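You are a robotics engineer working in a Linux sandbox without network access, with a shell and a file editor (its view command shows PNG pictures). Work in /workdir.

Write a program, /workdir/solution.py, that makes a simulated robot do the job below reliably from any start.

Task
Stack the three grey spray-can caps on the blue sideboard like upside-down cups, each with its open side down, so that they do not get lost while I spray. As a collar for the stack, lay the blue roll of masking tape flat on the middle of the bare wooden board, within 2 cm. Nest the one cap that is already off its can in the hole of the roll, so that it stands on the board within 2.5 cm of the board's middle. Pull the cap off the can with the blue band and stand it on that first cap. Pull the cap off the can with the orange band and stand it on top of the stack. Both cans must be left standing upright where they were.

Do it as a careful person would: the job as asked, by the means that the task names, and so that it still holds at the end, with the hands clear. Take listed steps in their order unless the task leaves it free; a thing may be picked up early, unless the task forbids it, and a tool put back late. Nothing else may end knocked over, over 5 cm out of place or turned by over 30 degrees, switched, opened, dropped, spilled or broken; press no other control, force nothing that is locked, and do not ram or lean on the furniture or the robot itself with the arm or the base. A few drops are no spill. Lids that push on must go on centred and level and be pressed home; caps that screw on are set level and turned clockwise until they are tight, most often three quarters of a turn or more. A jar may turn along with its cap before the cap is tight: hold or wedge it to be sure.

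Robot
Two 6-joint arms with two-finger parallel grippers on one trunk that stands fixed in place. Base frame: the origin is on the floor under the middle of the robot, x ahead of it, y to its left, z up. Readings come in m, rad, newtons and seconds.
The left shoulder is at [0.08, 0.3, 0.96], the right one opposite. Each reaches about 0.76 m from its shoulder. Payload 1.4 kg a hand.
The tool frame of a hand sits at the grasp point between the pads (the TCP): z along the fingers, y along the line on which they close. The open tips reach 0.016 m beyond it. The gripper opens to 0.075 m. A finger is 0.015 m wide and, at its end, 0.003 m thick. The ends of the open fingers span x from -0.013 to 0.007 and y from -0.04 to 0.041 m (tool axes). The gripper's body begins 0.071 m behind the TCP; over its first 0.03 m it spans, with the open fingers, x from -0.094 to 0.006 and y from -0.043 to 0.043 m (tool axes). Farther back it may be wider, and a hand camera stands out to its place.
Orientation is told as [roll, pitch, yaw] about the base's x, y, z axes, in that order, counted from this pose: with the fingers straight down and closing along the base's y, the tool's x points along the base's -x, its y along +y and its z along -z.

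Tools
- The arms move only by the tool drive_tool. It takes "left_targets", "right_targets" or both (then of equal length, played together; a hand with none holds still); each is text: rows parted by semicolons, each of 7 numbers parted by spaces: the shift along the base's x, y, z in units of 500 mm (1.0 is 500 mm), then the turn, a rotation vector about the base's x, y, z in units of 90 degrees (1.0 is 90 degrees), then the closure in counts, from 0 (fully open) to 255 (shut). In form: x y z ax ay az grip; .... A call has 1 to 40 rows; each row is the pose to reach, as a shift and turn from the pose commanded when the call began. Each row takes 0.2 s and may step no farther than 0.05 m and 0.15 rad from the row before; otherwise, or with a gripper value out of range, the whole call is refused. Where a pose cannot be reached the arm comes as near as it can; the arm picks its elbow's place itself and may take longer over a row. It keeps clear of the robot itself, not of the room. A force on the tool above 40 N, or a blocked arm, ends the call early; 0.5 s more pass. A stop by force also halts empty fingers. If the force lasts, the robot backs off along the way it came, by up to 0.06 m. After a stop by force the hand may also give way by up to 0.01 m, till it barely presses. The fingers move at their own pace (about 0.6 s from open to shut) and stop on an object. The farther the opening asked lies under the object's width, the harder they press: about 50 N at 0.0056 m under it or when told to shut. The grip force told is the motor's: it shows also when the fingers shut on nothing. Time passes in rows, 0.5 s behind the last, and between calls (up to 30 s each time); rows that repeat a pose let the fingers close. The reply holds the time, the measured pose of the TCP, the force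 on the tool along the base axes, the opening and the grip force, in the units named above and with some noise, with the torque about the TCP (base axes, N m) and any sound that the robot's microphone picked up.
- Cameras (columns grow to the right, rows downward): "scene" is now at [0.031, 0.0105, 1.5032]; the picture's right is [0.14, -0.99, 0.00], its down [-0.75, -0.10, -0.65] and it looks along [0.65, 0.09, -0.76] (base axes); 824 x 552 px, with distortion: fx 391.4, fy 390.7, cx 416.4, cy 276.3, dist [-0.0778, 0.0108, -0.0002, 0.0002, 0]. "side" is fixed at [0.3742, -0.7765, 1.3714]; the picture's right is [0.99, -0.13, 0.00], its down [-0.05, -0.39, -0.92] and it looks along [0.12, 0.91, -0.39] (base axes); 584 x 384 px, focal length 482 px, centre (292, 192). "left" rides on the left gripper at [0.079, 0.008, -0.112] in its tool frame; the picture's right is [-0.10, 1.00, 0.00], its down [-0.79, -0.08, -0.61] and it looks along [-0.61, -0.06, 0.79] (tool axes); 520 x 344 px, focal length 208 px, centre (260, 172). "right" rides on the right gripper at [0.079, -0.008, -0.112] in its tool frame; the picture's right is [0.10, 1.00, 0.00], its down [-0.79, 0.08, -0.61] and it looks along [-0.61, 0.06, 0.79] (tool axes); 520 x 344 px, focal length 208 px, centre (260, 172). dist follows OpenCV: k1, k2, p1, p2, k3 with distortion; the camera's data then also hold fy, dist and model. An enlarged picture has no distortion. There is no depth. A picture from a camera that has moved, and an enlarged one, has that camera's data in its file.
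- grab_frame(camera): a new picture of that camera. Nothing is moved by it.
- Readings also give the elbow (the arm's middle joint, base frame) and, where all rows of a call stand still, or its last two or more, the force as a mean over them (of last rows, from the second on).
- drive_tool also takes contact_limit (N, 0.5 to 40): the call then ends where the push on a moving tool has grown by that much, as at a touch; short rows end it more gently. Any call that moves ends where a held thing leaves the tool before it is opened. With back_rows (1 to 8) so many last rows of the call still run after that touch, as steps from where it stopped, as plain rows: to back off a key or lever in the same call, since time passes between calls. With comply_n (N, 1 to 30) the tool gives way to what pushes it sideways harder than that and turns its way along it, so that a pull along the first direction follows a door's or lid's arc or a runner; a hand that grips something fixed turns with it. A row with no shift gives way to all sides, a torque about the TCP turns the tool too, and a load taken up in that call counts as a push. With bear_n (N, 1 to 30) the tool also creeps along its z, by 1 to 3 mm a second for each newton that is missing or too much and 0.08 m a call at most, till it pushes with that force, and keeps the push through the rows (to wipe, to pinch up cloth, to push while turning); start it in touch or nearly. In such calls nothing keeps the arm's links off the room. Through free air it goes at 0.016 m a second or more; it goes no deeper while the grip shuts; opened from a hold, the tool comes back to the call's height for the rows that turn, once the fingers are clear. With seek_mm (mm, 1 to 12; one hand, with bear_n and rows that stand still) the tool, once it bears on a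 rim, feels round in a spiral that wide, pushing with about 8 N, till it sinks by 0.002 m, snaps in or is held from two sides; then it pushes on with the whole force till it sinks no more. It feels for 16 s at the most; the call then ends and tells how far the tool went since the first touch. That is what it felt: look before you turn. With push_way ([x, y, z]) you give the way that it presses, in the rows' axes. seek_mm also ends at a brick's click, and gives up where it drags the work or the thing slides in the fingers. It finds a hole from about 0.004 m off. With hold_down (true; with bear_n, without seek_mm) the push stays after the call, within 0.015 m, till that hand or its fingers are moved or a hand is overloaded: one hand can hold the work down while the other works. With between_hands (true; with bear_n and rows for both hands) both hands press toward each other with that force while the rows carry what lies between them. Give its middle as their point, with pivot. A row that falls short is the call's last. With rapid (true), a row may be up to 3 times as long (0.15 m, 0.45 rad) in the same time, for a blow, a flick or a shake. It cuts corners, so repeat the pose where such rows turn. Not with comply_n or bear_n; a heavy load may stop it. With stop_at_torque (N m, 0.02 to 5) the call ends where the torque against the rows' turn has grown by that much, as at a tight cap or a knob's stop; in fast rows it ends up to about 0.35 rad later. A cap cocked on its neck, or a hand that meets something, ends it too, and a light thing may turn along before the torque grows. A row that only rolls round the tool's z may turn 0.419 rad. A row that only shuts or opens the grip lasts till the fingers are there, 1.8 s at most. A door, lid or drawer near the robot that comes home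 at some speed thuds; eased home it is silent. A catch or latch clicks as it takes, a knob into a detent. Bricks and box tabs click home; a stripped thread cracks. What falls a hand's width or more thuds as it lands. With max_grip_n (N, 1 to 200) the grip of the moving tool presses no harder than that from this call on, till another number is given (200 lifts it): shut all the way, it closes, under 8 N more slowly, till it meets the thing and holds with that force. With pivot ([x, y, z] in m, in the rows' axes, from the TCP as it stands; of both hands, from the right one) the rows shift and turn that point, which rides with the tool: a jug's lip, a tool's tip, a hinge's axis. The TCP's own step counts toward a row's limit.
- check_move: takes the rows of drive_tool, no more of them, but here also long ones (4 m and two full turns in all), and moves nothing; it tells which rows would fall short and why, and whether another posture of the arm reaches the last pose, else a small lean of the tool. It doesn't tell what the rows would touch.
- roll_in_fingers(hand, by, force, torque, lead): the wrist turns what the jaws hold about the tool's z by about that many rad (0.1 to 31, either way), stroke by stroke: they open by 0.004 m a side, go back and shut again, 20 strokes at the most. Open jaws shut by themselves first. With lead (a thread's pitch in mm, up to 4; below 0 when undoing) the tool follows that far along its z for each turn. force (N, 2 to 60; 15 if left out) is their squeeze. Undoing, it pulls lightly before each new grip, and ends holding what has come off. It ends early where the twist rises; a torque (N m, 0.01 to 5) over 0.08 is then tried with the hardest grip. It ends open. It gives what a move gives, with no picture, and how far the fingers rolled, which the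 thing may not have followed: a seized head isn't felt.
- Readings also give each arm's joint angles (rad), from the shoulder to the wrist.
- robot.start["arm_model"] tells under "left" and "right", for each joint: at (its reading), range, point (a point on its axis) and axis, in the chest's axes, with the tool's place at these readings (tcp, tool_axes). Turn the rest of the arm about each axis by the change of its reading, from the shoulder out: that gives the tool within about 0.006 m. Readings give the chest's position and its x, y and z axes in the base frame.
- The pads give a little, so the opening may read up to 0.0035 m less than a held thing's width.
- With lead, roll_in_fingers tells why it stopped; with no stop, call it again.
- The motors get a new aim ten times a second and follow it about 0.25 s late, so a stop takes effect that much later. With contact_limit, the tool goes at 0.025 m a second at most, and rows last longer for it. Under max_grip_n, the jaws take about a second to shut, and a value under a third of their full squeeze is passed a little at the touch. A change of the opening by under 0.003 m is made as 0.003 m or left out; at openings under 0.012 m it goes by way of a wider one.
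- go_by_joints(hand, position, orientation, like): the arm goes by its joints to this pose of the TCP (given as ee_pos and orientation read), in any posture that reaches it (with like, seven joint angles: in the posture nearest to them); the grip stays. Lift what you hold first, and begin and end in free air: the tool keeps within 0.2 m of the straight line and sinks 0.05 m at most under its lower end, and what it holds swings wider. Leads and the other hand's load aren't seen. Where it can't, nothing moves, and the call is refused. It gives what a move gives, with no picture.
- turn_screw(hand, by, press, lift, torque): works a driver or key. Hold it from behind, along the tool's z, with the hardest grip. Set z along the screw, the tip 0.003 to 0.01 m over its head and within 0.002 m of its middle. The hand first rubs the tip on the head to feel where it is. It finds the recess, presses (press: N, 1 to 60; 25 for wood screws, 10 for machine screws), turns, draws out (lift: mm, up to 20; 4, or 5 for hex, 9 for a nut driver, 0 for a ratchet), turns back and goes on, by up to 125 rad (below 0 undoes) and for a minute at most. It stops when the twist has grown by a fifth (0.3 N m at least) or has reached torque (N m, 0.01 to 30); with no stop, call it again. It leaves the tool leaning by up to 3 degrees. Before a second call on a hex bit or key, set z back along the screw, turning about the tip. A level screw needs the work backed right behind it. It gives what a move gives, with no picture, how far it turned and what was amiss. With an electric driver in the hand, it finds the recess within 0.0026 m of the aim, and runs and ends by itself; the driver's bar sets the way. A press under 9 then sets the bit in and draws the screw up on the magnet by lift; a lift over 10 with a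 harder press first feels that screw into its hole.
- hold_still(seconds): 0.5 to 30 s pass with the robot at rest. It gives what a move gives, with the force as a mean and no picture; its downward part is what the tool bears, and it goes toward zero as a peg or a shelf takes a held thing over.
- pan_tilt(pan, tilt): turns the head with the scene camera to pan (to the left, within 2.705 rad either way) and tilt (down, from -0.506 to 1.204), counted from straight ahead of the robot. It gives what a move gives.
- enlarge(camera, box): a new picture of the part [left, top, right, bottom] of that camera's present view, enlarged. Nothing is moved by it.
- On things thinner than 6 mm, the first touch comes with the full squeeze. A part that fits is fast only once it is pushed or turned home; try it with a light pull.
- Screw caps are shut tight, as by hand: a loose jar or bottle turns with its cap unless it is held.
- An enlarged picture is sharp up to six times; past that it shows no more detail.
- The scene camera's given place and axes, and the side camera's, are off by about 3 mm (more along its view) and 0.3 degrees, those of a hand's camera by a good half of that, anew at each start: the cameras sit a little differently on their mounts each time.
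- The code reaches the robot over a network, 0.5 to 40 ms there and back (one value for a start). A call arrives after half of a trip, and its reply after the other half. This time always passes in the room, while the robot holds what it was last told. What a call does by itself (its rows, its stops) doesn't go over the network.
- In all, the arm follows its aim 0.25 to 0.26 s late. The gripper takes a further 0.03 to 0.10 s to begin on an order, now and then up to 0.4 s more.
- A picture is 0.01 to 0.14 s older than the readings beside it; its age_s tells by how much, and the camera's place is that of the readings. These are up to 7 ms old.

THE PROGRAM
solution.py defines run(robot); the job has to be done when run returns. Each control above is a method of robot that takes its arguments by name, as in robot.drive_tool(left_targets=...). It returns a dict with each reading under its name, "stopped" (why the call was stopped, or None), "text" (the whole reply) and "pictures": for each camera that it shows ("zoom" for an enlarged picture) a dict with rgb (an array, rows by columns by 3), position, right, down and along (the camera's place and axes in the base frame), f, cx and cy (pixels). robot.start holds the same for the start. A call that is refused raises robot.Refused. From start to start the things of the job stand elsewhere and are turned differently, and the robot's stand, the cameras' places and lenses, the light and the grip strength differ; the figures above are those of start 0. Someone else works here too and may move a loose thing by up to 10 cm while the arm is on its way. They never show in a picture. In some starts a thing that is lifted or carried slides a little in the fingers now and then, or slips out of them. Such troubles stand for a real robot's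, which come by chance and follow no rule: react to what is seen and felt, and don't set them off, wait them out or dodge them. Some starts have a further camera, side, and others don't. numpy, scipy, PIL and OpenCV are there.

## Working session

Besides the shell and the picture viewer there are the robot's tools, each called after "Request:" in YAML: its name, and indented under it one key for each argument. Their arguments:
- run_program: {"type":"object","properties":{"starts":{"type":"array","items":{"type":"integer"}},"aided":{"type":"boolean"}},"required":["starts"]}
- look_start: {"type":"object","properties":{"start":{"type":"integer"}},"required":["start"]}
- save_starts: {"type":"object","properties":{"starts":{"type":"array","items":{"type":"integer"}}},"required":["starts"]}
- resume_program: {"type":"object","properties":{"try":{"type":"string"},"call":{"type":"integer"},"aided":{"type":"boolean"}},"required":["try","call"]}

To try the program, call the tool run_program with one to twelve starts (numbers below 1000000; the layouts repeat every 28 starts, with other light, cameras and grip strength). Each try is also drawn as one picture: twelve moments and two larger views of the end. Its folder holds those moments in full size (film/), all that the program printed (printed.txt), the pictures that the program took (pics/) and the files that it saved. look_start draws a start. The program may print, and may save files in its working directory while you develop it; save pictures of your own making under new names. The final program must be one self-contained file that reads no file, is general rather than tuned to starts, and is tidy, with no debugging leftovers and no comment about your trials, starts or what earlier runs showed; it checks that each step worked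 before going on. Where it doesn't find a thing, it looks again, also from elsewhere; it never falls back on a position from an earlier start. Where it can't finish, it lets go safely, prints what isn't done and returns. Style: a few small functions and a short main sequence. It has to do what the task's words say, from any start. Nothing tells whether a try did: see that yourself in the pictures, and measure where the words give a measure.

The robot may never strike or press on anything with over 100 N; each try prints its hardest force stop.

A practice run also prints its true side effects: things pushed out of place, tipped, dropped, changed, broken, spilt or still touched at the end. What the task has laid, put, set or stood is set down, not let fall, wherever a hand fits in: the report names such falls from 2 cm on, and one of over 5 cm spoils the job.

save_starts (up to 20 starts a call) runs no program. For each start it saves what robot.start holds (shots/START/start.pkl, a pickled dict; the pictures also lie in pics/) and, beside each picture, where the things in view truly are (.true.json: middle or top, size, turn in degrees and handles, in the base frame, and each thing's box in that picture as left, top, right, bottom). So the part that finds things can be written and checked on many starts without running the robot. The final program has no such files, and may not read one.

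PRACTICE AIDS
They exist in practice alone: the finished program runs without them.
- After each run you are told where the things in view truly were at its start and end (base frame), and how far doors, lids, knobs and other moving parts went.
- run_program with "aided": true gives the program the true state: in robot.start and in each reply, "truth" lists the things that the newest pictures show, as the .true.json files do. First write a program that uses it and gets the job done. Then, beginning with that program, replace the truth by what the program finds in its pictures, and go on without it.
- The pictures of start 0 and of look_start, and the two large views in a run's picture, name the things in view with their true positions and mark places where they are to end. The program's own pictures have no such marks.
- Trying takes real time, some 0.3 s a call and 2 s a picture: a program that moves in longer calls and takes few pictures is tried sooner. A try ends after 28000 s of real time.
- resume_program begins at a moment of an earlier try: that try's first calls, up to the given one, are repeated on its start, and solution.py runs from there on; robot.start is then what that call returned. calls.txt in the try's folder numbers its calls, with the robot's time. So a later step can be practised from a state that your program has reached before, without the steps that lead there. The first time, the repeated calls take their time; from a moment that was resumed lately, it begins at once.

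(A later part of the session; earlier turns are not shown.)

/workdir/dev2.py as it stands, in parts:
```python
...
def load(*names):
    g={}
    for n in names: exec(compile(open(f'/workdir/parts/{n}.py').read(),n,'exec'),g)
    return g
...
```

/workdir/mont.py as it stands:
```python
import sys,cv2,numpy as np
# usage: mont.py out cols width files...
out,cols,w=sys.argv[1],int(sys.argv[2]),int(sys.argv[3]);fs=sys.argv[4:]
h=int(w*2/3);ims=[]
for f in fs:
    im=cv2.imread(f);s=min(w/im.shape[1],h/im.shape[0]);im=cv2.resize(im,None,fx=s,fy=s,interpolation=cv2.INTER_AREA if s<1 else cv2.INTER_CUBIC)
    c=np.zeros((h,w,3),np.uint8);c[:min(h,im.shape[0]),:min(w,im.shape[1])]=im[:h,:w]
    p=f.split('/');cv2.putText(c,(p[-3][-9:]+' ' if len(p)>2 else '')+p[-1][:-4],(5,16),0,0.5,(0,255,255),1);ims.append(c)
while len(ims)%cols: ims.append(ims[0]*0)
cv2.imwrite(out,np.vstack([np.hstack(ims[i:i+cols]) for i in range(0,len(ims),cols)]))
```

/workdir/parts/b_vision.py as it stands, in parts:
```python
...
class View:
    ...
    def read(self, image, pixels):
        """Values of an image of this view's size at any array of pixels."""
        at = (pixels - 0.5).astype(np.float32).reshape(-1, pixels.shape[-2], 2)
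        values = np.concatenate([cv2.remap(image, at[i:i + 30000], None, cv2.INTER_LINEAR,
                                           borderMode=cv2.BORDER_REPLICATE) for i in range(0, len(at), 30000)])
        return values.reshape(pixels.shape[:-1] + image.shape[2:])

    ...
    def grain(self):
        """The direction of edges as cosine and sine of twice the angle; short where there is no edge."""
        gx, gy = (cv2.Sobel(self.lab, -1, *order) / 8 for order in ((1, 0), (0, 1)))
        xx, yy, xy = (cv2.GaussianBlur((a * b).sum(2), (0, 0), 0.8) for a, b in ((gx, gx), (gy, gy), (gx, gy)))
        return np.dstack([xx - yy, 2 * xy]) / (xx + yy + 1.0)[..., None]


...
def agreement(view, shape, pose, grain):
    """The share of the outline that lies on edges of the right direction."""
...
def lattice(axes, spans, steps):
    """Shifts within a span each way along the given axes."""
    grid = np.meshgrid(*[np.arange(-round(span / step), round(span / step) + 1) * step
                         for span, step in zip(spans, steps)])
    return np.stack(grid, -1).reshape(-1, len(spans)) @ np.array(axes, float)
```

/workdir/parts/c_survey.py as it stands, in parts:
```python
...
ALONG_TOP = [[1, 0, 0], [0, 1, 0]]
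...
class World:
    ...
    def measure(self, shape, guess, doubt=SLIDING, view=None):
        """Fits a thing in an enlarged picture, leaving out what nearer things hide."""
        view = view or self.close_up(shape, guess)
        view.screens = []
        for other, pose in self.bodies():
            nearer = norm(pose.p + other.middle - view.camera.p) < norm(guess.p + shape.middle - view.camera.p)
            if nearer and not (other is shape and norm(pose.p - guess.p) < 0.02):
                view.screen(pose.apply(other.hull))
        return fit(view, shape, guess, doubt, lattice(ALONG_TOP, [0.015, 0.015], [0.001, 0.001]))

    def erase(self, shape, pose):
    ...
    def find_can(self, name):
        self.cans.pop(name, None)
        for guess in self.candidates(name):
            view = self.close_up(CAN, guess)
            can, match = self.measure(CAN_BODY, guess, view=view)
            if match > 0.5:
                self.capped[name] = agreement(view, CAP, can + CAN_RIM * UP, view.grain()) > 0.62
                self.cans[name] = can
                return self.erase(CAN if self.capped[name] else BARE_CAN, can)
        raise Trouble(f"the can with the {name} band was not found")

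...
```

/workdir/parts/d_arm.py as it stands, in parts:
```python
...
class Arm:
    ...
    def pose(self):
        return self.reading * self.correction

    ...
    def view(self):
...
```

```bash
cd /workdir && cat parts/e_plan.py parts/f_job.py harness.py solution.py dev2.py lib_truth.py t6.py
```

```text
# ---------------------------------------------------------------- planning

def level_pose(numbers):
    """Tool poses from rows of x, y, z, yaw and tilt."""
    return Pose(numbers[..., :3], tool_axes(numbers[..., 3], numbers[..., 4]))


def level_numbers(pose):
    ahead = np.cross(pose.R[:, 1], UP)
    return np.r_[pose.p, np.arctan2(ahead[1], ahead[0]), np.arctan2(pose.R[:, 2] @ ahead, -pose.R[2, 2])]


def heading(arm, place):
    return np.arctan2(*(place - shoulder_axis(arm.side))[1::-1])


def backed(pose, back, up):
    """The tool pose, drawn back level along its fingers and lifted."""
    return pose + (up * UP - back * np.cross(pose.R[..., 1], UP))


def crowding(gap):
    """The cost of passing something this closely."""
    return 30 * np.maximum(0.03 - gap, 0) + 200 * np.maximum(0.012 - gap, 0) + 1000 * np.maximum(-gap, 0)


def straining(slack):
    return 60 * np.maximum(0.015 - slack, 0) + 3000 * np.maximum(0.004 - slack, 0)


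def pose_cost(arm, tool, posts, other=None, own=None):
    """How bad tool poses are for reach and room; own are posts that only the fingers may touch."""
    centres, radii, slack = arm.balls(tool)
    body, body_radii = centres[..., :-FINGER_BALLS, :], radii[:-FINGER_BALLS]
    gaps = [gap_to_posts(centres, radii, posts), (body[..., 2] - body_radii).min(-1) - TABLE + 0.01]
    if other is not None:
        gaps.append(gap_to_balls(centres, radii, *other))
    if own is not None:
        gaps.append(gap_to_posts(body, body_radii, own) + 0.012)
    return sum(map(crowding, gaps)) + straining(slack)


class Site:
    """A place at which a hand takes or leaves a thing, with the cost of each tilt and its best yaw."""

    def __init__(self, arm, grip, foot, posts, own=None, other=None, lean=0.0):
        self.arm, self.grip, self.foot = arm, grip, foot
        turns = np.radians(np.arange(-60, 61, 5))
        yaws = heading(arm, foot) + turns
        tool = grip.pose(foot, yaws, grip.tilts[:, None])
        cost = np.maximum.reduce([pose_cost(arm, backed(tool, *stage), posts, other, own)
                                  for stage in [(0, 0), *grip.stages]]) + 0.4 * abs(turns - lean)
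        self.costs, self.yaws = cost.min(1), yaws[cost.argmin(1)]

    def pose(self, choice):
        return self.grip.pose(self.foot, self.yaws[choice], self.grip.tilts[choice])


def agree_on(*sites):
    """The cost and the tool poses of the one tilt that suits all sites best."""
    grip = sites[0].grip
    costs = sum(site.costs for site in sites) + 0.5 * abs(grip.tilts - grip.best_tilt)
    return costs.min(), [site.pose(costs.argmin()) for site in sites]


class Grip:
    """How a thing is held: the TCP's height over its foot and its offset from its axis, and the way in."""

    def __init__(self, height, tilts, best_tilt, stages, aside=0.0, width=OPEN, force=20, holds=(0.055, 0.07)):
        self.height, self.aside, self.stages = height, aside, stages
        self.tilts, self.best_tilt = np.radians(np.arange(tilts[0], tilts[1] + 1, 2)), np.radians(best_tilt)
        self.width, self.force, self.holds = width, force, holds

    def pose(self, foot, yaw, tilt):
        R = tool_axes(yaw, tilt)
        return Pose(foot + self.height * UP + self.aside * R[..., 1], R)


def route(arm, goal, posts, low=False):
    """Tool poses that lead to the goal round all things and the other arm; low keeps height and tilt."""
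    ends = np.array([level_numbers(arm.pose), level_numbers(goal)])
    other = arm.other.balls(arm.other.pose)[:2]
    shares = np.linspace(0, 1, 7)[1:, None]

    def cost_of(vias):
        stops = np.concatenate([np.broadcast_to(ends[0], vias[:, :1].shape), vias,
                                np.broadcast_to(ends[1], vias[:, :1].shape)], 1)
        legs = np.diff(stops, axis=1)
        tool = level_pose(stops[:, :-1, None] + shares * legs[:, :, None])
        cost = pose_cost(arm, tool, posts, other) + (0 if low else crowding(tool.p[..., 2] - TABLE - 0.02))
        if arm.held:
            load = (tool * arm.held_at).apply(lathe([(arm.held.radius - 0.01, 0.01)])[::9])
            cost += crowding(gap_to_posts(load, 0.012, posts))
            cost += 0 if low else crowding(load[..., 2].min(-1) - TABLE - 0.01)
        return (norm(legs * [1, 1, 1, 0.15, 0.15]) * (1 + 10 * cost.mean(2))).sum(1)

    random = np.random.default_rng(0)
    spread = np.array([0.08, 0.08, 0, 0.25, 0] if low else [0.08, 0.08, 0.08, 0.25, 0.15])
    best = ends[0] + np.array([[0.25], [0.75]]) * (ends[1] - ends[0])
    for scale in (1, 1, 0.6, 0.4, 0.25, 0.15):
        vias = best + scale * spread * random.normal(size=(60, 2, 5)) * (random.random((60, 2, 1)) < 0.8)
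        vias[0] = best
        best = vias[cost_of(vias).argmin()]
    stops = np.vstack([ends[0], best, ends[1]])
    numbers = [np.linspace(a, b, int(norm((b - a) * [1, 1, 1, 0.25, 0.25]) / 0.024) + 2)[1:]
               for a, b in zip(stops, stops[1:])]
    return list(level_pose(np.vstack(numbers)[:-1])) + [goal]


# ---------------------------------------------------------------- handling things

TAPE_GRIPS = [Grip(0.023, (30, 70), 45, [(0.01, 0.05), (0, 0.026)], way * 0.047, 0.042, 30, (0.012, 0.03))
              for way in (1, -1)]
LOOSE_GRIP = Grip(0.04, (40, 76), 52, [(0.045, 0.035), (0.03, 0.012)], force=15)
PULL_GRIP = Grip(0.033, (44, 84), 56, [(0.06, 0.015), (0.04, 0.003)], force=200)
CAN_GRIP = Grip(0.097, (76, 88), 80, [(0.06, 0.02), (0.04, 0.005)], force=200)


def park_pose(arm):
    place = np.array([0.3, 0.42 * arm.side, 1.08])
    return Pose(place, tool_axes(heading(arm, place), 1.05))


def unfold(arms):
    """Lifts both hands from between the things and takes them out of the head camera's way."""
    drive({arm: arm.rows_to([Pose([*arm.pose.p[:2], 1.07], tool_axes(0, 0.6)), park_pose(arm)], 0.025) for arm in arms})


def park(arm, world):
    arm.follow(route(arm, park_pose(arm), world.posts()), 0.03)


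def take(arm, world, shape, thing, grip, tool):
    """Steers the fingers round a thing by the hand's camera and shuts them."""
    arm.width = grip.width
    arm.follow(route(arm, backed(tool, *grip.stages[0]), world.posts()), 0.03)
    arm.sight(shape, thing, 0.03)
    for stage in [*grip.stages, (0, 0)]:
        for _ in range(3):
            arm.settle(backed(tool, *stage), 0.0015)
            if arm.sight(shape, thing) < 0.002:
                break
    arm.grip(0, grip.force)
    if not grip.holds[0] < arm.opening < grip.holds[1]:
        raise Trouble("the fingers did not shut on the thing")
    arm.held, arm.held_at = shape, arm.pose.inverse() * thing
    arm.check_hold()


def tool_for(arm, foot, tool):
    """The pose near the given one in which the held thing stands upright with its foot at a place."""
    R = swing(tool.R @ arm.held_at.R[:, 2], UP) @ tool.R
    return Pose(foot - R @ arm.held_at.p, R)


def let_go(arm, grip):
    arm.held = None
    arm.grip(grip.width)


def lay_tape(arms, world):
    goal = world.board.p + BOARD_H * UP
    posts = world.posts(without=[world.tape])
    plans = [(*agree_on(Site(arm, grip, world.tape.p, posts), Site(arm, grip, goal, posts[posts[:, 3] > goal[2]])), arm, grip)
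             for arm in arms for grip in TAPE_GRIPS]
    _, (pick, put), arm, grip = min(plans, key=lambda plan: plan[0])
    take(arm, world, TAPE, world.tape, grip, pick)
    arm.follow([backed(arm.pose, 0, 0.045)], 0.012)
    arm.check_hold()
    arm.follow(route(arm, tool_for(arm, goal + 0.035 * UP, put), posts), 0.02)
    arm.check_hold()
    arm.settle(tool_for(arm, goal + 0.02 * UP, put), 0.002)
    arm.sight(BOARD, world.board)
    arm.settle(tool_for(arm, goal + 0.008 * UP, put), 0.002)
    arm.settle(tool_for(arm, goal - 0.002 * UP, put), 0.002, 0.015)
    let_go(arm, grip)
    world.tape = Pose(goal)
    arm.follow([backed(arm.pose, 0.01, 0.05)], 0.012)
    return arm


def stack_site(arm, world, grip):
    foot = world.stack[-1].p + CAP_H * UP if world.stack else world.tape.p
    posts = world.posts(without=world.stack + world.loose + [world.tape])
    return Site(arm, grip, foot, posts)


def stack_cap(arm, world, grip, put):
    """Stands the held cap in the roll or on the top cap."""
    base, under = (CAP, world.stack[-1]) if world.stack else (TAPE, world.tape)
    foot = under.p + (CAP_H * UP if world.stack else 0)
    rim = under.p + base.height * UP
    arm.follow(route(arm, backed(tool_for(arm, rim, put), 0.03, 0.025), world.posts()), 0.02)
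    arm.check_hold()
    arm.sight(base, under, 0.025)
    for gap in (0.015, 0.005):
        for _ in range(4):
            arm.settle(tool_for(arm, rim + gap * UP, put), 0.0007)
            arm.check_hold(0.004)
            if arm.sight(base, under, 0.006) < 0.001:
                break
    arm.settle(tool_for(arm, foot - 0.001 * UP, put), 0.001, 0.015)
    let_go(arm, grip)
    world.stack.append(Pose(foot))
    arm.follow([backed(arm.pose, 0.05, 0.03)], 0.008)


def stack_loose_cap(arms, world):
    cap, grip = world.loose[0], LOOSE_GRIP
    plans = [(*agree_on(Site(arm, grip, cap.p, world.posts(without=[cap])), stack_site(arm, world, grip)), arm) for arm in arms]
    _, (pick, put), arm = min(plans, key=lambda plan: plan[0])
    take(arm, world, CAP, cap, grip, pick)
    world.loose.remove(cap)
    arm.follow([backed(arm.pose, 0, 0.04)], 0.012)
    stack_cap(arm, world, grip, put)
    return arm

"""dev only: builds the module from parts and logs what it does"""
import glob,pickle,time,numpy as np,cv2,os
from dev2 import overlay
np.set_printoptions(precision=4,suppress=True,linewidth=200)
def build(robot,verbose=True):
    g={}
    for f in sorted(glob.glob('/workdir/parts/*.py')): exec(compile(open(f).read(),f,'exec'),g)
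    os.makedirs('fits',exist_ok=True)
    class R:
        Refused=robot.Refused;start=robot.start;n=0;truth=None;t=0;last=None
        def __getattr__(s,name):
            def call(**k):
                r=getattr(robot,name)(**k);R.n+=1;R.t=r.get('time',R.t);R.last=r
                if r.get('truth'):R.truth=r['truth']
                if r.get('stopped'):say('STOP',r['stopped'])
                for l in r['text'].split('\n'):
                    if 'sound' in l or 'heard' in l: say('SOUND',l)
                return r
            return call
    def say(*a): print('#%d %.0fs'%(R.n,R.t),*a,flush=True)
    names={id(v):k for k,v in g.items() if isinstance(v,g['Shape'])}
    fit0=g['fit'];cnt=[0]
    def fit(view,shape,guess,doubt,*a):
        pose,q=fit0(view,shape,guess,doubt,*a);cnt[0]+=1
        tilt=np.degrees(np.arccos(min(1,pose.R[:,2]@guess.R[:,2])))
        say('  fit',names.get(id(shape)),'scene' if view.camera.p[2]>1.3 else 'hand',pose.p.round(4),'d',((pose.p-guess.p)*1e3).round(1),'tilt %.1f q %.2f'%(tilt,q))
        cv2.imwrite('fits/%03d_%03d.jpg'%(R.n,cnt[0]),overlay(g,view,[(shape,guess,(0,0,255)),(shape,pose,(0,255,0))],1.0 if view.size[0]>600 else 1.5))
        return pose,q
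    g['fit']=fit
    def wrap(name):
        f=g[name]
        def w(*a,**k):
            say('>',name,*[getattr(x,'name',x) for x in a if isinstance(x,(str,g['Arm']))]);return f(*a,**k)
        g[name]=w
    for n in('take','lay_tape','stack_cap','stack_loose_cap','park','let_go','uncap','pull','set_down','stand_up','recover'):
        if n in g: wrap(n)
    A=g['Arm'];s0=A.settle;g0=A.grip
    def settle(self,pose,*a,**k):
        n=R.n;s0(self,pose,*a,**k)
        say('  settle',self.name[0],pose.p.round(3),'yt',np.degrees(g['level_numbers'](pose)[3:]).round(0),'calls',R.n-n,'miss',((self.pose.p-pose.p)*1e3).round(1),'lead',((self.command.p-self.reading.p)*1e3).round(0),'F',self.force)
    def grip(self,*a,**k):
        g0(self,*a,**k);say('  grip',self.name[0],a,'->',self.opening,R.last[self.name+'_grasp_force'])
    A.settle=settle;A.grip=grip;g['say']=say;g['RR']=R
    return g,R()
def things(R):
    t=R.truth;t=t['things'] if isinstance(t,dict) else t
    return [(x['name'][:6],x['centre'],x['tilt']) for x in t if x['name'] in('masking tape','bare sample board','lid','spray can')]
import sys; sys.path.insert(0,'/workdir')
import harness
def run(robot):
    g,robot=harness.build(robot);globals().update(g)
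    arms=[Arm(robot,'left'),Arm(robot,'right')];arms[0].other,arms[1].other=arms[::-1]
    world=World(robot)
    unfold(arms);world.survey();print(np.array(world.clutter).round(2).tolist())
    park(lay_tape(arms,world),world);world.survey()
    park(stack_loose_cap(arms,world),world);world.survey()
import pickle,sys,time
import numpy as np
np.set_printoptions(precision=4,suppress=True,linewidth=200)
def load(*names):
    g={}
    for n in names: exec(compile(open(f'/workdir/parts/{n}.py').read(),n,'exec'),g)
    return g
def overlay(g,view,items,sc=1.5):
    import cv2
    im=cv2.resize(view.rgb[:,:,::-1].copy(),None,fx=sc,fy=sc,interpolation=cv2.INTER_CUBIC)
    for shape,pose,col in items:
        pts,n=g['outline'](view,shape,pose,5)
        if not len(pts): continue
        for u in view.project(pose.apply(pts)): cv2.circle(im,(int((u[0]*sc-.5)*16),int((u[1]*sc-.5)*16)),14,col,-1,cv2.LINE_AA,4)
    return im
import json,pickle,glob,numpy as np
def truth(s):
    T={}
    for f in glob.glob(f'shots/{s}/pics/*.true.json'):
        for t in json.load(open(f))['things']:
            T[(t['name'],tuple(t['centre']))]=t
    return list(T.values())
def start(s): return pickle.load(open(f'shots/{s}/start.pkl','rb'))
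from geo0 import *
from lib_truth import *
def cyl(c,r,posts):
    o=np.full(c.shape[:-2],1.)
    for x,y,R,top in posts:
        h=np.hypot(c[...,0]-x,c[...,1]-y)-R;v=c[...,2]-top
        d=np.where((h>0)&(v>0),np.hypot(h,v),np.maximum(h,v))-r;o=np.minimum(o,d.min(-1))
    return o
Y,T=np.meshgrid(np.radians(np.arange(-60,61,5)),np.radians(np.arange(20,96,2.5)));Y=Y.ravel();T=T.ravel()
def best(side,xy,z,posts,off=0,edge=.33,cap=0.03,full=False,own=None):
    yaw=np.arctan2(xy[1]-.3*side,xy[0]-.06)+Y;R=axes(yaw,T);p=np.r_[xy,z]+off*R[...,1]
    c,r,sl,q=arm_balls(side,p,R)
    cl=cyl(c,r,posts);tb=np.where(c[...,0]+r>edge,c[...,2]-r-.8,1)[:,:-16].min(-1);cl=np.minimum(cl,tb+0.01)
    if own is not None: cl=np.minimum(cl,cyl(c[:,:-16],r[:-16],[own])+0.015)
    cl=np.where(sl>0.08,cl,-1)
    if full: return c,r,cl
    sc=np.minimum(cl,cap)-0.005*abs(Y)-0.005*abs(T-.9);i=sc.argmax()
    return ('%3d(%3d,%2d)'%(cl[i]*1e3,np.degrees(Y[i]).round(),np.degrees(T[i]).round()) if cl[i]>-1 else '     --    '),cl[i]
def lay(s):
    Tt=truth(s);g=lambda n:[t['centre'][:2] for t in Tt if t['name']==n]
    b,o=sorted(g('spray can'),key=lambda t:-t[1]);lid=[t['centre'][:2] for t in Tt if t['name']=='lid' and t['centre'][2]<.9][0]
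    v=g('hand vacuum')[0];cl=[(v[0]-.174*k,v[1]+.985*k,.05,.956) for k in(-.05,0,.05,.1,.14)]+[(*g('dial')[0],.033,.86)]
    return b,o,lid,g('masking tape')[0],g('bare sample board')[0],cl,v[0]-.2
if __name__=='__main__':
  for s in range(28):
    b,o,lid,tape,bd,cl,edge=lay(s);out='%2d'%s
    cans=[(*b,.033,.999),(*o,.033,.999)]
    for side in(1,-1):
        out+=' || '+max((best(side,bd,.843,cans+cl+[(*lid,.033,.851)],off,edge) for off in(-.047,.047)),key=lambda a:a[1])[0]
        out+=best(side,bd,.86,cans+cl,0,edge)[0]+best(side,bd,.905,[(*b,.033,.979),cans[1]]+cl,0,edge)[0]+best(side,bd,.956,[(*b,.033,.979),(*o,.033,.979)]+cl,0,edge)[0]
    print(out)
```

View /workdir/start0/pics/000_scene.png

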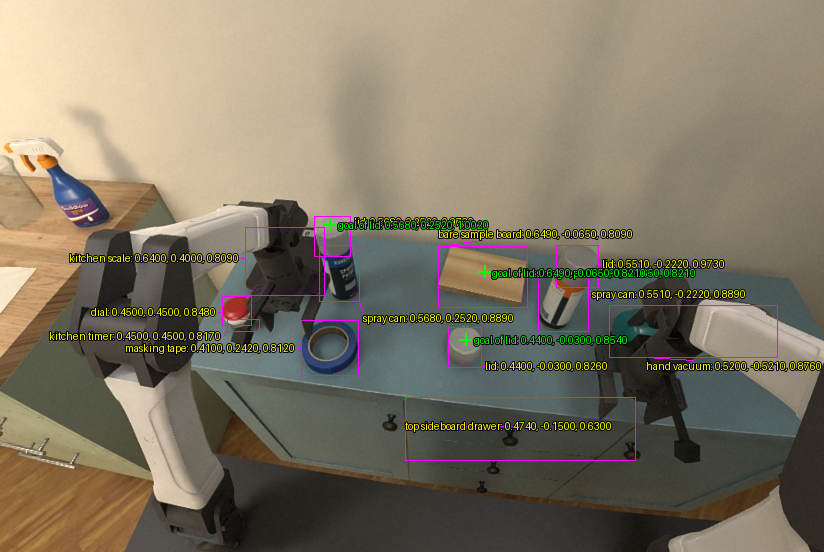

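```bash
cd /workdir && cat runs/008_start0/printed.txt | cut -c1-200; cat shots/0/pics/000_scene.true.json | python3 -c "
import json,sys
d=json.load(sys.stdin)
for t in d['things']: print({k:v for k,v in t.items() if k not in('box',)})
"; cat t10.py
```

```text
#4 5s   fit BOARD scene [ 0.6549 -0.0653  0.7944] d [14.9 -5.3 -5.6] tilt 0.0 q 0.88
#5 5s   fit TAPE scene [0.4135 0.2415 0.795 ] d [ 3.5  1.5 -5. ] tilt 0.0 q 0.99
#6 5s   fit CAN_BODY scene [ 0.5649 -0.2259  0.8019] d [14.9 -5.9  1.9] tilt 0.0 q 0.93
#7 5s   fit CAN_BODY scene [0.5811 0.2565 0.8013] d [11.1  6.5  1.3] tilt 0.0 q 0.91
#8 5s   fit CAP scene [0.4278 0.2455 0.8974] d [14.3  4.   0.1] tilt 0.0 q 0.14
#8 5s   fit CAP scene [0.3974 0.2284 0.8462] d [-16.1 -13.1   0.1] tilt 0.0 q 0.22
#8 5s   fit CAP scene [0.4085 0.2335 0.7948] d [-5.  -8.1 -0.2] tilt 0.0 q 0.35
#9 5s   fit CAP scene [ 0.4437 -0.0303  0.7962] d [-1.3 -0.3 -3.8] tilt 0.0 q 0.99
#10 5s   fit CAP scene [ 0.5291 -0.5343  0.7998] d [-0.9 10.7 -0.2] tilt 0.0 q 0.15
#11 5s   fit CAP scene [ 0.5616 -0.5544  0.7999] d [-13.4  -4.4  -0.1] tilt 0.0 q 0.22
#12 5s   fit CAP scene [ 0.7578 -0.2955  0.7999] d [-17.2  14.5  -0.1] tilt 0.0 q 0.10
#13 5s   fit CAP scene [0.7765 0.3401 0.8   ] d [-13.5  -4.9  -0. ] tilt 0.0 q 0.13
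Traceback (most recent call last):
  File "solution.py", line 7, in run
    unfold(arms);world.survey();print(np.array(world.clutter).round(2).tolist())
                 ~~~~~~~~~~~~^^
  File "/workdir/parts/c_survey.py", line 175, in survey
    self.find_loose()
    ~~~~~~~~~~~~~~~^^
  File "/workdir/parts/c_survey.py", line 153, in find_loose
    self.loose.append(self.find("cap", CAP))
                      ~~~~~~~~~^^^^^^^^^^^^
  File "/workdir/parts/c_survey.py", line 125, in find
    raise Trouble(f"the {name} was not found")
Trouble: the cap was not found
{'name': 'masking tape', 'centre': [0.41, 0.242, 0.812], 'size': [0.112, 0.112, 0.025], 'yaw': -73.0, 'tilt': 0, 'foot_top_z': [0.8, 0.825]}
{'name': 'bare sample board', 'centre': [0.649, -0.065, 0.809], 'size': [0.19, 0.13, 0.018], 'yaw': -98.0, 'tilt': 0, 'foot_top_z': [0.8, 0.818]}
{'name': 'lid', 'centre': [0.44, -0.03, 0.826], 'size': [0.066, 0.066, 0.051], 'yaw': 90.0, 'tilt': 0, 'foot_top_z': [0.8, 0.851]}
{'name': 'spray can', 'centre': [0.568, 0.252, 0.889], 'size': [0.066, 0.066, 0.179], 'yaw': -36.0, 'tilt': 0, 'foot_top_z': [0.8, 0.979]}
{'name': 'lid', 'centre': [0.568, 0.252, 0.973], 'size': [0.066, 0.066, 0.051], 'yaw': -36.0, 'tilt': 0, 'foot_top_z': [0.947, 0.999]}
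{'name': 'spray can', 'centre': [0.551, -0.222, 0.889], 'size': [0.066, 0.066, 0.179], 'yaw': 77.0, 'tilt': 0, 'foot_top_z': [0.8, 0.979]}
{'name': 'lid', 'centre': [0.551, -0.222, 0.973], 'size': [0.066, 0.066, 0.051], 'yaw': 77.0, 'tilt': 0, 'foot_top_z': [0.947, 0.999]}
{'name': 'dial', 'centre': [0.45, 0.45, 0.848], 'moves': 'turns', 'axis': [0.0, 0.0, -1.0], 'pivot': [0.45, 0.45, 0.839], 'now': 0.0, 'shut_open': [0.0, 355.0]}
{'name': 'kitchen timer', 'centre': [0.45, 0.45, 0.817], 'size': [0.062, 0.062, 0.034], 'yaw': 90.0, 'tilt': 0, 'foot_top_z': [0.8, 0.834]}
{'name': 'kitchen scale', 'centre': [0.64, 0.4, 0.809], 'size': [0.17, 0.22, 0.018], 'yaw': 90.0, 'tilt': 0, 'foot_top_z': [0.8, 0.818]}
{'name': 'hand vacuum', 'centre': [0.52, -0.521, 0.876], 'size': [0.381, 0.104, 0.154], 'yaw': 100.0, 'tilt': 1, 'foot_top_z': [0.796, 0.956], 'handles': [[0.499, -0.4, 0.938]]}
{'name': 'top sideboard drawer', 'centre': [0.474, -0.15, 0.63], 'handles': [[0.318, -0.15, 0.66]], 'moves': 'slides', 'axis': [-1.0, 0.0, 0.0], 'now': 0.0, 'shut_open': [0.0, 0.308]}
from dev2 import *
globals().update(load('a_geo','b_vision','c_survey'))
from lib_truth import *
from t6 import lay
class Fake:
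    def __init__(s,d): s.d=d
    def pan_tilt(s,**k): pass
    def grab_frame(s,camera): return {'pictures':{'a':s.d['pictures']['scene']}}
for s in range(40):
    w=World(Fake(start(s)));w.glance();b,o,lid,tape,bd,cl,edge=lay(s);out='%2d'%s;t=time.time()
    for n,c in(('board',bd),('tape',tape),('cap',lid),('blue',b),('orange',o)):
        C=list(w.candidates(n));e=[int(norm(p.p[:2]-c)*1e3) for p in C];out+=' %s %-16s'%(n,e)
        if n=='board':w.board=C[0]
    print(out,'%.1f'%(time.time()-t))
```

```bash
cd /workdir && python3 - <<'E'
import re
p='parts/c_survey.py';s=open(p).read()
s=s.replace('''        return fit(view, shape, guess, doubt, lattice(ALONG_TOP, [0.015, 0.015], [0.001, 0.001]))
''','''        pose, match = fit(view, shape, guess, doubt, lattice(ALONG_TOP, [0.015, 0.015], [0.001, 0.001]))
        ray = pose.p + shape.middle - view.camera.p
        return pose + ray * (guess.p[2] - pose.p[2]) / ray[2], match
''')
s=s.replace('''                self.capped[name] = agreement(view, CAP, can + CAN_RIM * UP, view.grain()) > 0.62
                self.cans[name] = can
''','''                cap, match = self.measure(CAP, can + CAN_RIM * UP, view=view)
                self.capped[name] = match > 0.6
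                self.cans[name] = cap + -CAN_RIM * UP if self.capped[name] else can
''')
open(p,'w').write(s)
E
```

```text
(no output)
```

Request:
run_program:
  starts: [0]
  aided: true

```text
start 0: the program crashed; ended at 155 s after 159 calls; force stops 0; side effects: masking tape is still touched; picture: runs/009_start0/film.png
truly, at the start (base frame, m): masking tape middle [0.41, 0.242, 0.812], turned -73.0 degrees; bare sample board middle [0.649, -0.065, 0.809], turned -98.0 degrees; lid middle [0.44, -0.03, 0.826], turned 90.0 degrees; spray can middle [0.568, 0.252, 0.889], turned -36.0 degrees; lid middle [0.568, 0.252, 0.973], turned -36.0 degrees; spray can middle [0.551, -0.222, 0.889], turned 77.0 degrees; lid middle [0.551, -0.222, 0.973], turned 77.0 degrees; dial middle [0.45, 0.45, 0.848], turned to 0.0 degrees (shut 0.0, open 355.0); kitchen timer middle [0.45, 0.45, 0.817], turned 90.0 degrees; kitchen scale middle [0.64, 0.4, 0.809], turned 90.0 degrees; hand vacuum middle [0.52, -0.521, 0.876], turned 100.0 degrees; top sideboard drawer middle [0.474, -0.15, 0.63], slid to 0.0 (shut 0.0, open 0.308)
truly, at the end (base frame, m): masking tape middle [0.298, -0.422, 1.046], turned -158.0 degrees; bare sample board middle [0.649, -0.065, 0.809], turned -99.0 degrees; lid middle [0.522, -0.085, 0.826], turned 70.0 degrees; spray can middle [0.568, 0.252, 0.889], turned -36.0 degrees; lid middle [0.568, 0.252, 0.973], turned -36.0 degrees; spray can middle [0.551, -0.222, 0.889], turned 77.0 degrees; lid middle [0.551, -0.222, 0.973], turned 77.0 degrees; hand vacuum power button middle [0.506, -0.442, 0.952], slid to -0.0 (shut 0.0, open 0.002); dial middle [0.45, 0.45, 0.848], turned to 0.0 degrees (shut 0.0, open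 355.0); hand vacuum middle [0.52, -0.521, 0.876], turned 100.0 degrees; kitchen timer middle [0.45, 0.45, 0.817], turned 90.0 degrees
truly, parts that move: dial turns from 0 (shut) to 355 (open) degrees: 0 at the start, 0 to 0 on the way, 0 at the end; top sideboard drawer slides from 0 (shut) to 308 (open) mm: 0 at the start, 0 to 0 on the way, 0 at the end; hand vacuum power button slides from 0 (shut) to 2 (open) mm: -0 at the start, -0 to -0 on the way, -0 at the end; kitchen scale tare button slides from 0 (shut) to 2 (open) mm: -0 at the start, -0 to -0 on the way, -0 at the end; left sideboard door turns from 0 (shut) to 108 (open) degrees: 0 at the start, 0 to 0 on the way, 0 at the end
0.649 -0.066  0.897] yt [21. 53.] calls 11 miss [-1.3 -0.2 -1.6] lead [ 3. -0. 13.] F [ 8.7  3.2 -2.1]
#114 116s   fit CAP hand [ 0.6461 -0.0718  0.8563] d [ 0.2 -0.4 -0.1] tilt 0.2 q 0.71
#115 116s   fit TAPE hand [ 0.6465 -0.0682  0.8192] d [-0.9  2.8  1.2] tilt 0.2 q 0.99
#125 123s   settle r [ 0.649 -0.066  0.897] yt [21. 53.] calls 10 miss [-0.8 -0.2  0.4] lead [1. 2. 1.] F [-5.7 -2.1 -0.8]
#126 123s   fit CAP hand [ 0.6465 -0.0711  0.8584] d [ 0.1  0.3 -0.1] tilt 0.1 q 0.71
#127 123s   fit TAPE hand [ 0.6464 -0.0689  0.8173] d [-1.   2.1 -0.7] tilt 0.1 q 1.00
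#133 128s   settle r [ 0.648 -0.066  0.897] yt [21. 53.] calls 6 miss [0.1 0.2 0.4] lead [-0.  1. -6.] F [-1.6 -0.3  1.8]
#134 128s   fit CAP hand [ 0.6475 -0.0707  0.8584] d [-0.1 -0.   0.1] tilt 0.1 q 0.71
#135 128s   fit TAPE hand [ 0.6473 -0.0712  0.8178] d [-0.2 -0.3 -0.2] tilt 0.1 q 1.00
#145 135s   settle r [ 0.649 -0.066  0.887] yt [21. 53.] calls 10 miss [ 0.   0.6 -1.4] lead [-1.  1.  3.] F [-2.4 -1.9 -0.9]
#146 135s   fit CAP hand [ 0.6469 -0.0706  0.8464] d [-0.6 -0.1 -0.2] tilt 0.3 q 0.71
#147 135s   fit TAPE hand [ 0.6477 -0.0714  0.8182] d [ 0.3 -0.4  0.2] tilt 0.1 q 0.98
#149 137s   settle r [ 0.649 -0.066  0.856] yt [21. 53.] calls 2 miss [0.5 0.3 0.5] lead [-1. -1. -9.] F [-0.8  1.   2.2]
#149 137s > let_go right
#150 143s   grip r (0.075,) -> 0.0698 0.0
#151 145s > park right
#155 153s   fit BOARD scene [ 0.6547 -0.0653  0.7948] d [14.7 -5.3 -5.2] tilt 0.0 q 0.78
#156 153s   fit TAPE scene [ 0.515  -0.5196  0.8001] d [15.  15.4  0.1] tilt 0.0 q 0.07
#157 153s   fit TAPE scene [ 0.4448 -0.511   0.8004] d [-15.2  -1.    0.4] tilt 0.0 q 0.08
#158 153s   fit TAPE scene [ 0.4207 -0.4967  0.7998] d [ 0.7  3.3 -0.2] tilt 0.0 q 0.11
#159 153s   fit TAPE scene [ 0.3556 -0.5525  0.8003] d [10.6 -2.5  0.3] tilt 0.0 q 0.09
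Traceback (most recent call last):
  File "solution.py", line 9, in run
    park(stack_loose_cap(arms,world),world);world.survey()
                                            ~~~~~~~~~~~~^^
  File "/workdir/parts/c_survey.py", line 173, in survey
    self.tape = self.find("tape", TAPE)
                ~~~~~~~~~^^^^^^^^^^^^^^
  File "/workdir/parts/c_survey.py", line 127, in find
    raise Trouble(f"the {name} was not found")
Trouble: the tape was not found
```

View /workdir/runs/009_start0/film.png

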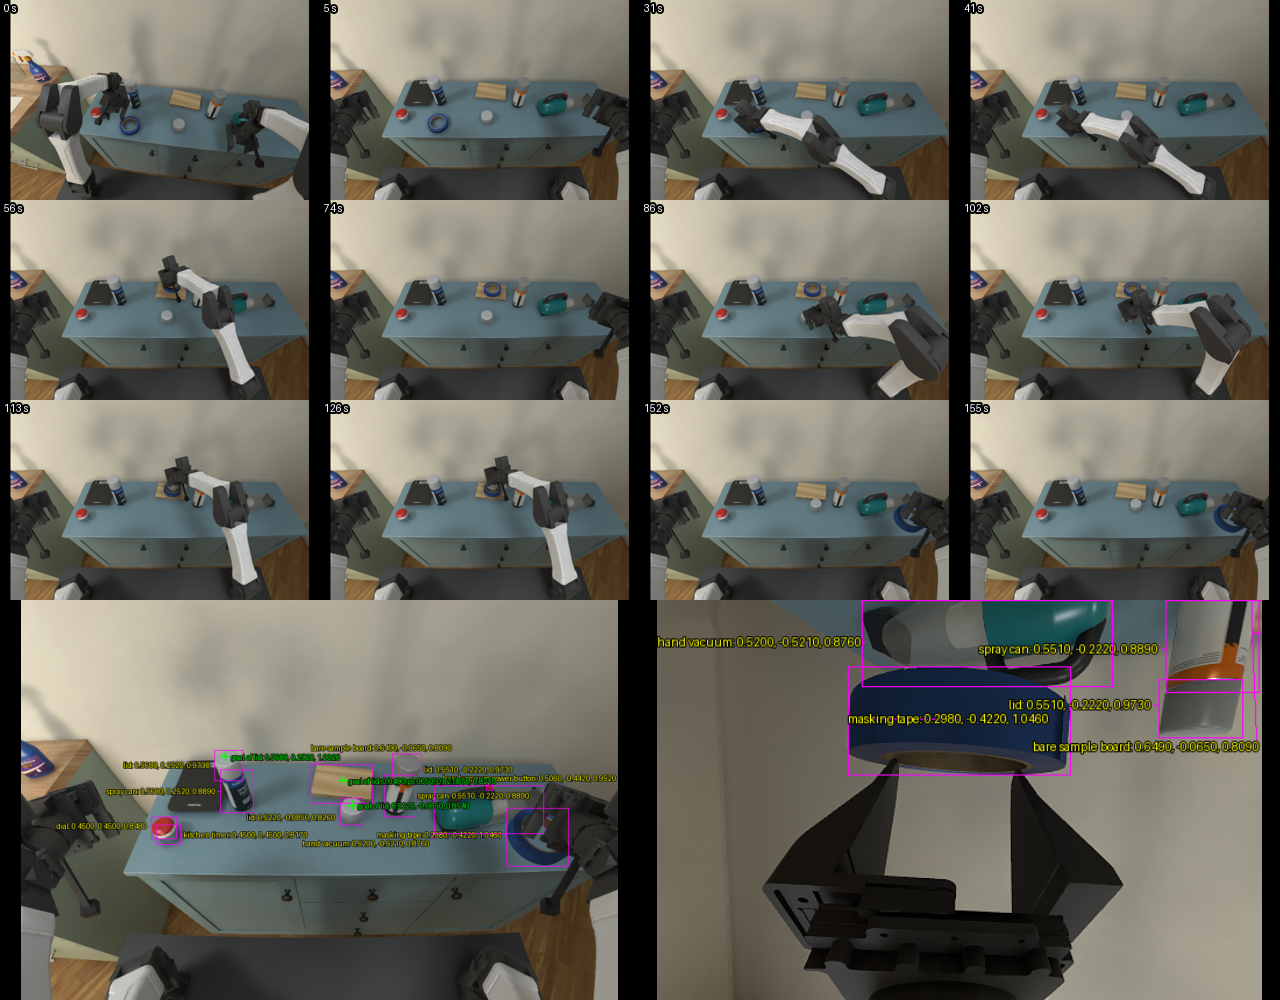

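```bash
cd /workdir && cut -c1-170 runs/009_start0/printed.txt | head -120
```

```text
#4 5s   fit BOARD scene [ 0.6548 -0.0654  0.7944] d [14.8 -5.4 -5.6] tilt 0.0 q 0.86
#5 5s   fit TAPE scene [0.4135 0.2415 0.795 ] d [ 3.5  1.5 -5. ] tilt 0.0 q 0.99
#6 5s   fit CAN_BODY scene [ 0.5649 -0.226   0.8019] d [14.9 -6.   1.9] tilt 0.0 q 0.93
#6 5s   fit CAP scene [ 0.5536 -0.2209  0.9449] d [-13.    5.8  -2.5] tilt 0.0 q 0.89
#7 5s   fit CAN_BODY scene [0.5811 0.2565 0.8013] d [11.1  6.5  1.3] tilt 0.0 q 0.91
#7 5s   fit CAP scene [0.5691 0.2511 0.944 ] d [-13.2  -5.9  -3.4] tilt 0.0 q 0.89
#8 5s   fit CAP scene [0.4099 0.2312 0.9021] d [-0.9 -8.5 -0.3] tilt 0.0 q 0.13
#8 5s   fit CAP scene [0.3947 0.2268 0.8514] d [-16.1 -12.9   0.2] tilt 0.0 q 0.23
#8 5s   fit CAP scene [0.4025 0.2372 0.7999] d [-8.3 -2.6 -0.1] tilt 0.0 q 0.39
#9 5s   fit CAP scene [ 0.4437 -0.0303  0.7963] d [-1.3 -0.3 -3.7] tilt 0.0 q 0.99
[[0.51, -0.54, 0.02, 0.95], [0.54, -0.54, 0.02, 0.89], [0.57, -0.54, 0.02, 0.85], [0.63, -0.54, 0.02, 0.83], [0.51, -0.51, 0.02, 0.92], [0.54, -0.51, 0.02, 0.9], [0.57, -
#9 5s > lay_tape
#9 5s > take right
#11 20s   fit TAPE hand [0.4099 0.2353 0.7988] d [-0.9 -4.5 -1.2] tilt 1.6 q 0.99
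#18 26s   settle r [0.366 0.257 0.873] yt [57. 44.] calls 7 miss [1.  0.4 0.6] lead [ 1. -0.  9.] F [3.  6.7 0.1]
#19 26s   fit TAPE hand [0.4135 0.2376 0.8011] d [ 2.7 -2.2  1.1] tilt 0.1 q 0.99
#21 28s   settle r [0.366 0.257 0.873] yt [57. 44.] calls 2 miss [-0.5 -0.6 -1.1] lead [ 3.  1. 11.] F [ 5.5 11.8 -0.1]
#22 28s   fit TAPE hand [0.4112 0.24   0.8006] d [0.4 0.3 0.6] tilt 0.1 q 0.99
#30 34s   settle r [0.371 0.265 0.849] yt [57. 44.] calls 8 miss [-0.5  0.3 -0.4] lead [1. 0. 9.] F [ 5.7 10.1 -2. ]
#31 34s   fit TAPE hand [0.4086 0.2416 0.8   ] d [-2.2  1.9 -0. ] tilt 0.1 q 0.99
#33 36s   settle r [0.371 0.265 0.849] yt [57. 44.] calls 2 miss [-0.1 -1.  -0.2] lead [0. 2. 8.] F [-0.5  0.3 -1.7]
#34 36s   fit TAPE hand [0.4095 0.2403 0.7996] d [-1.2  0.6 -0.4] tilt 0.1 q 0.99
#45 45s   settle r [0.371 0.265 0.823] yt [57. 44.] calls 11 miss [ 0.2  0.4 -0.7] lead [0. 1. 9.] F [ 1.   2.2 -0.7]
#46 45s   fit TAPE hand [0.4119 0.2392 0.7998] d [ 1.1 -0.5 -0.2] tilt 0.1 q 0.97
#47 46s   grip r (0, 30) -> 0.0179 26.9
#48 46s   fit TAPE hand [0.4096 0.2399 0.8002] d [-1.1  0.1  0.2] tilt 0.1 q 0.96
#50 48s   fit TAPE hand [0.4068 0.2352 0.8295] d [ 0.7  0.5 -0.4] tilt 0.4 q 0.97
#52 56s   fit TAPE hand [ 0.6464 -0.0647  0.8524] d [ 0.2  0.4 -0.1] tilt 0.1 q 0.97
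#57 60s   settle r [ 0.632 -0.021  0.862] yt [22. 44.] calls 5 miss [-0.1 -0.6  0. ] lead [5. 1. 7.] F [ 3.1  2.9 -1.8]
#58 60s   fit BOARD hand [ 0.6501 -0.0682  0.7946] d [ 0.4 -3.4 -5.4] tilt 0.9 q 0.93
#64 65s   settle r [ 0.632 -0.021  0.85 ] yt [22. 44.] calls 6 miss [-0.3  0.1 -1.5] lead [ 7.  1. 17.] F [12.6  5.9 -2.1]
#64 65s   settle r [ 0.632 -0.021  0.84 ] yt [22. 44.] calls 0 miss [-0.3  0.1  8.5] lead [ 7.  1. 17.] F [12.6  5.9 -2.1]
#64 65s > let_go right
#65 66s   grip r (0.042,) -> 0.0417 0.0
#66 67s > park right
#70 76s   fit BOARD scene [ 0.6545 -0.0653  0.7949] d [14.5 -5.3 -5.1] tilt 0.0 q 0.85
#71 76s   fit TAPE scene [ 0.6502 -0.0713  0.8149] d [ 5.2 -1.3 -3.1] tilt 0.0 q 0.99
#72 76s   fit CAN_BODY scene [ 0.5649 -0.226   0.8018] d [14.9 -6.   1.8] tilt 0.0 q 0.93
#72 76s   fit CAP scene [ 0.5535 -0.2208  0.945 ] d [-13.    5.9  -2.4] tilt 0.0 q 0.86
#73 76s   fit CAN_BODY scene [0.5811 0.2565 0.8013] d [11.1  6.5  1.3] tilt 0.0 q 0.93
#73 76s   fit CAP scene [0.5692 0.2511 0.9439] d [-13.1  -5.9  -3.5] tilt 0.0 q 0.89
#74 76s   fit CAP scene [ 0.6559 -0.0623  0.9204] d [ 8.5  8.7 -0. ] tilt 0.0 q 0.10
#74 76s   fit CAP scene [ 0.6445 -0.0639  0.8693] d [-3.   7.1  0.1] tilt 0.0 q 0.11
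#74 76s   fit CAP scene [ 0.6317 -0.0732  0.8179] d [-15.7  -2.2  -0.1] tilt 0.0 q 0.37
#75 76s   fit CAP scene [ 0.4437 -0.0303  0.7963] d [-1.3 -0.3 -3.7] tilt 0.0 q 1.00
#75 76s > stack_loose_cap
#75 76s > take right
#77 86s   fit CAP hand [ 0.446  -0.0285  0.7952] d [ 4.5  1.6 -4.8] tilt 1.6 q 0.96
#82 90s   settle r [ 0.405 -0.056  0.875] yt [35. 52.] calls 5 miss [ 0.4 -0.2 -0.2] lead [ 1.  1. -1.] F [-1.9 -1.6  1. ]
#83 90s   fit CAP hand [ 0.4407 -0.0288  0.7997] d [-0.7  1.4 -0.3] tilt 0.1 q 0.91
#88 94s   settle r [ 0.417 -0.047  0.852] yt [35. 52.] calls 5 miss [-0.2  0.7 -0.4] lead [-2. -1. -3.] F [ 1.  -0.8  1.6]
#89 94s   fit CAP hand [ 0.4404 -0.0279  0.8008] d [-1.   2.2  0.8] tilt 0.7 q 0.98
#92 96s   settle r [ 0.417 -0.047  0.852] yt [35. 52.] calls 3 miss [-0.2  0.3 -0.4] lead [2. 3. 4.] F [-1.2 -0.5 -4.2]
#93 96s   fit CAP hand [ 0.4416 -0.0307  0.8001] d [ 0.2 -0.6  0.1] tilt 0.8 q 0.97
#95 98s   settle r [ 0.441 -0.03   0.84 ] yt [35. 52.] calls 2 miss [ 0.1  0.1 -1.1] lead [ 2.  0. -2.] F [-4.7 -2.6  1.7]
#96 98s   fit CAP hand [ 0.4395 -0.0313  0.8007] d [-2.  -1.1  0.7] tilt 0.7 q 0.91
#97 100s   grip r (0, 15) -> 0.0608 10.0
#98 100s   fit CAP hand [ 0.4436 -0.0333  0.8002] d [ 2.2 -3.1  0.2] tilt 0.9 q 0.72
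#99 102s > stack_cap right
#101 107s   fit CAP hand [ 0.6151 -0.0792  0.87  ] d [-0.7 -0.1 -0. ] tilt 0.9 q 0.67
#102 107s   fit TAPE hand [ 0.6482 -0.0722  0.8182] d [ 0.7 -1.3  0.2] tilt 0.6 q 0.99
#113 116s   settle r [ 0.649 -0.066  0.897] yt [21. 53.] calls 11 miss [-1.3 -0.2 -1.6] lead [ 3. -0. 13.] F [ 8.7  3.2 -2.1]
#114 116s   fit CAP hand [ 0.6461 -0.0718  0.8563] d [ 0.2 -0.4 -0.1] tilt 0.2 q 0.71
#115 116s   fit TAPE hand [ 0.6465 -0.0682  0.8192] d [-0.9  2.8  1.2] tilt 0.2 q 0.99
#125 123s   settle r [ 0.649 -0.066  0.897] yt [21. 53.] calls 10 miss [-0.8 -0.2  0.4] lead [1. 2. 1.] F [-5.7 -2.1 -0.8]
#126 123s   fit CAP hand [ 0.6465 -0.0711  0.8584] d [ 0.1  0.3 -0.1] tilt 0.1 q 0.71
#127 123s   fit TAPE hand [ 0.6464 -0.0689  0.8173] d [-1.   2.1 -0.7] tilt 0.1 q 1.00
#133 128s   settle r [ 0.648 -0.066  0.897] yt [21. 53.] calls 6 miss [0.1 0.2 0.4] lead [-0.  1. -6.] F [-1.6 -0.3  1.8]
#134 128s   fit CAP hand [ 0.6475 -0.0707  0.8584] d [-0.1 -0.   0.1] tilt 0.1 q 0.71
#135 128s   fit TAPE hand [ 0.6473 -0.0712  0.8178] d [-0.2 -0.3 -0.2] tilt 0.1 q 1.00
#145 135s   settle r [ 0.649 -0.066  0.887] yt [21. 53.] calls 10 miss [ 0.   0.6 -1.4] lead [-1.  1.  3.] F [-2.4 -1.9 -0.9]
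#146 135s   fit CAP hand [ 0.6469 -0.0706  0.8464] d [-0.6 -0.1 -0.2] tilt 0.3 q 0.71
#147 135s   fit TAPE hand [ 0.6477 -0.0714  0.8182] d [ 0.3 -0.4  0.2] tilt 0.1 q 0.98
#149 137s   settle r [ 0.649 -0.066  0.856] yt [21. 53.] calls 2 miss [0.5 0.3 0.5] lead [-1. -1. -9.] F [-0.8  1.   2.2]
#149 137s > let_go right
#150 143s   grip r (0.075,) -> 0.0698 0.0
#151 145s > park right
#155 153s   fit BOARD scene [ 0.6547 -0.0653  0.7948] d [14.7 -5.3 -5.2] tilt 0.0 q 0.78
#156 153s   fit TAPE scene [ 0.515  -0.5196  0.8001] d [15.  15.4  0.1] tilt 0.0 q 0.07
#157 153s   fit TAPE scene [ 0.4448 -0.511   0.8004] d [-15.2  -1.    0.4] tilt 0.0 q 0.08
#158 153s   fit TAPE scene [ 0.4207 -0.4967  0.7998] d [ 0.7  3.3 -0.2] tilt 0.0 q 0.11
#159 153s   fit TAPE scene [ 0.3556 -0.5525  0.8003] d [10.6 -2.5  0.3] tilt 0.0 q 0.09
Traceback (most recent call last):
  File "solution.py", line 9, in run
    park(stack_loose_cap(arms,world),world);world.survey()
                                            ~~~~~~~~~~~~^^
  File "/workdir/parts/c_survey.py", line 173, in survey
    self.tape = self.find("tape", TAPE)
                ~~~~~~~~~^^^^^^^^^^^^^^
  File "/workdir/parts/c_survey.py", line 127, in find
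    raise Trouble(f"the {name} was not found")
Trouble: the tape was not found
```

```bash
cd /workdir && ls runs/009_start0/fits | tr '\n' ' '; f=runs/009_start0/fits; python3 mont.py /tmp/m.png 2 780 $f/096_* $f/098_* $f/146_* $f/147_*
```

```text
004_001.jpg 005_002.jpg 006_003.jpg 006_004.jpg 007_005.jpg 007_006.jpg 008_007.jpg 008_008.jpg 008_009.jpg 009_010.jpg 011_011.jpg 019_012.jpg 022_013.jpg 031_014.jpg 034_015.jpg 046_016.jpg 048_017.jpg 050_018.jpg 052_019.jpg 058_020.jpg 070_021.jpg 071_022.jpg 072_023.jpg 072_024.jpg 073_025.jpg 073_026.jpg 074_027.jpg 074_028.jpg 074_029.jpg 075_030.jpg 077_031.jpg 083_032.jpg 089_033.jpg 093_034.jpg 096_035.jpg 098_036.jpg 101_037.jpg 102_038.jpg 114_039.jpg 115_040.jpg 126_041.jpg 127_042.jpg 134_043.jpg 135_044.jpg 146_045.jpg 147_046.jpg 155_047.jpg 156_048.jpg 157_049.jpg 158_050.jpg 159_051.jpg 
```

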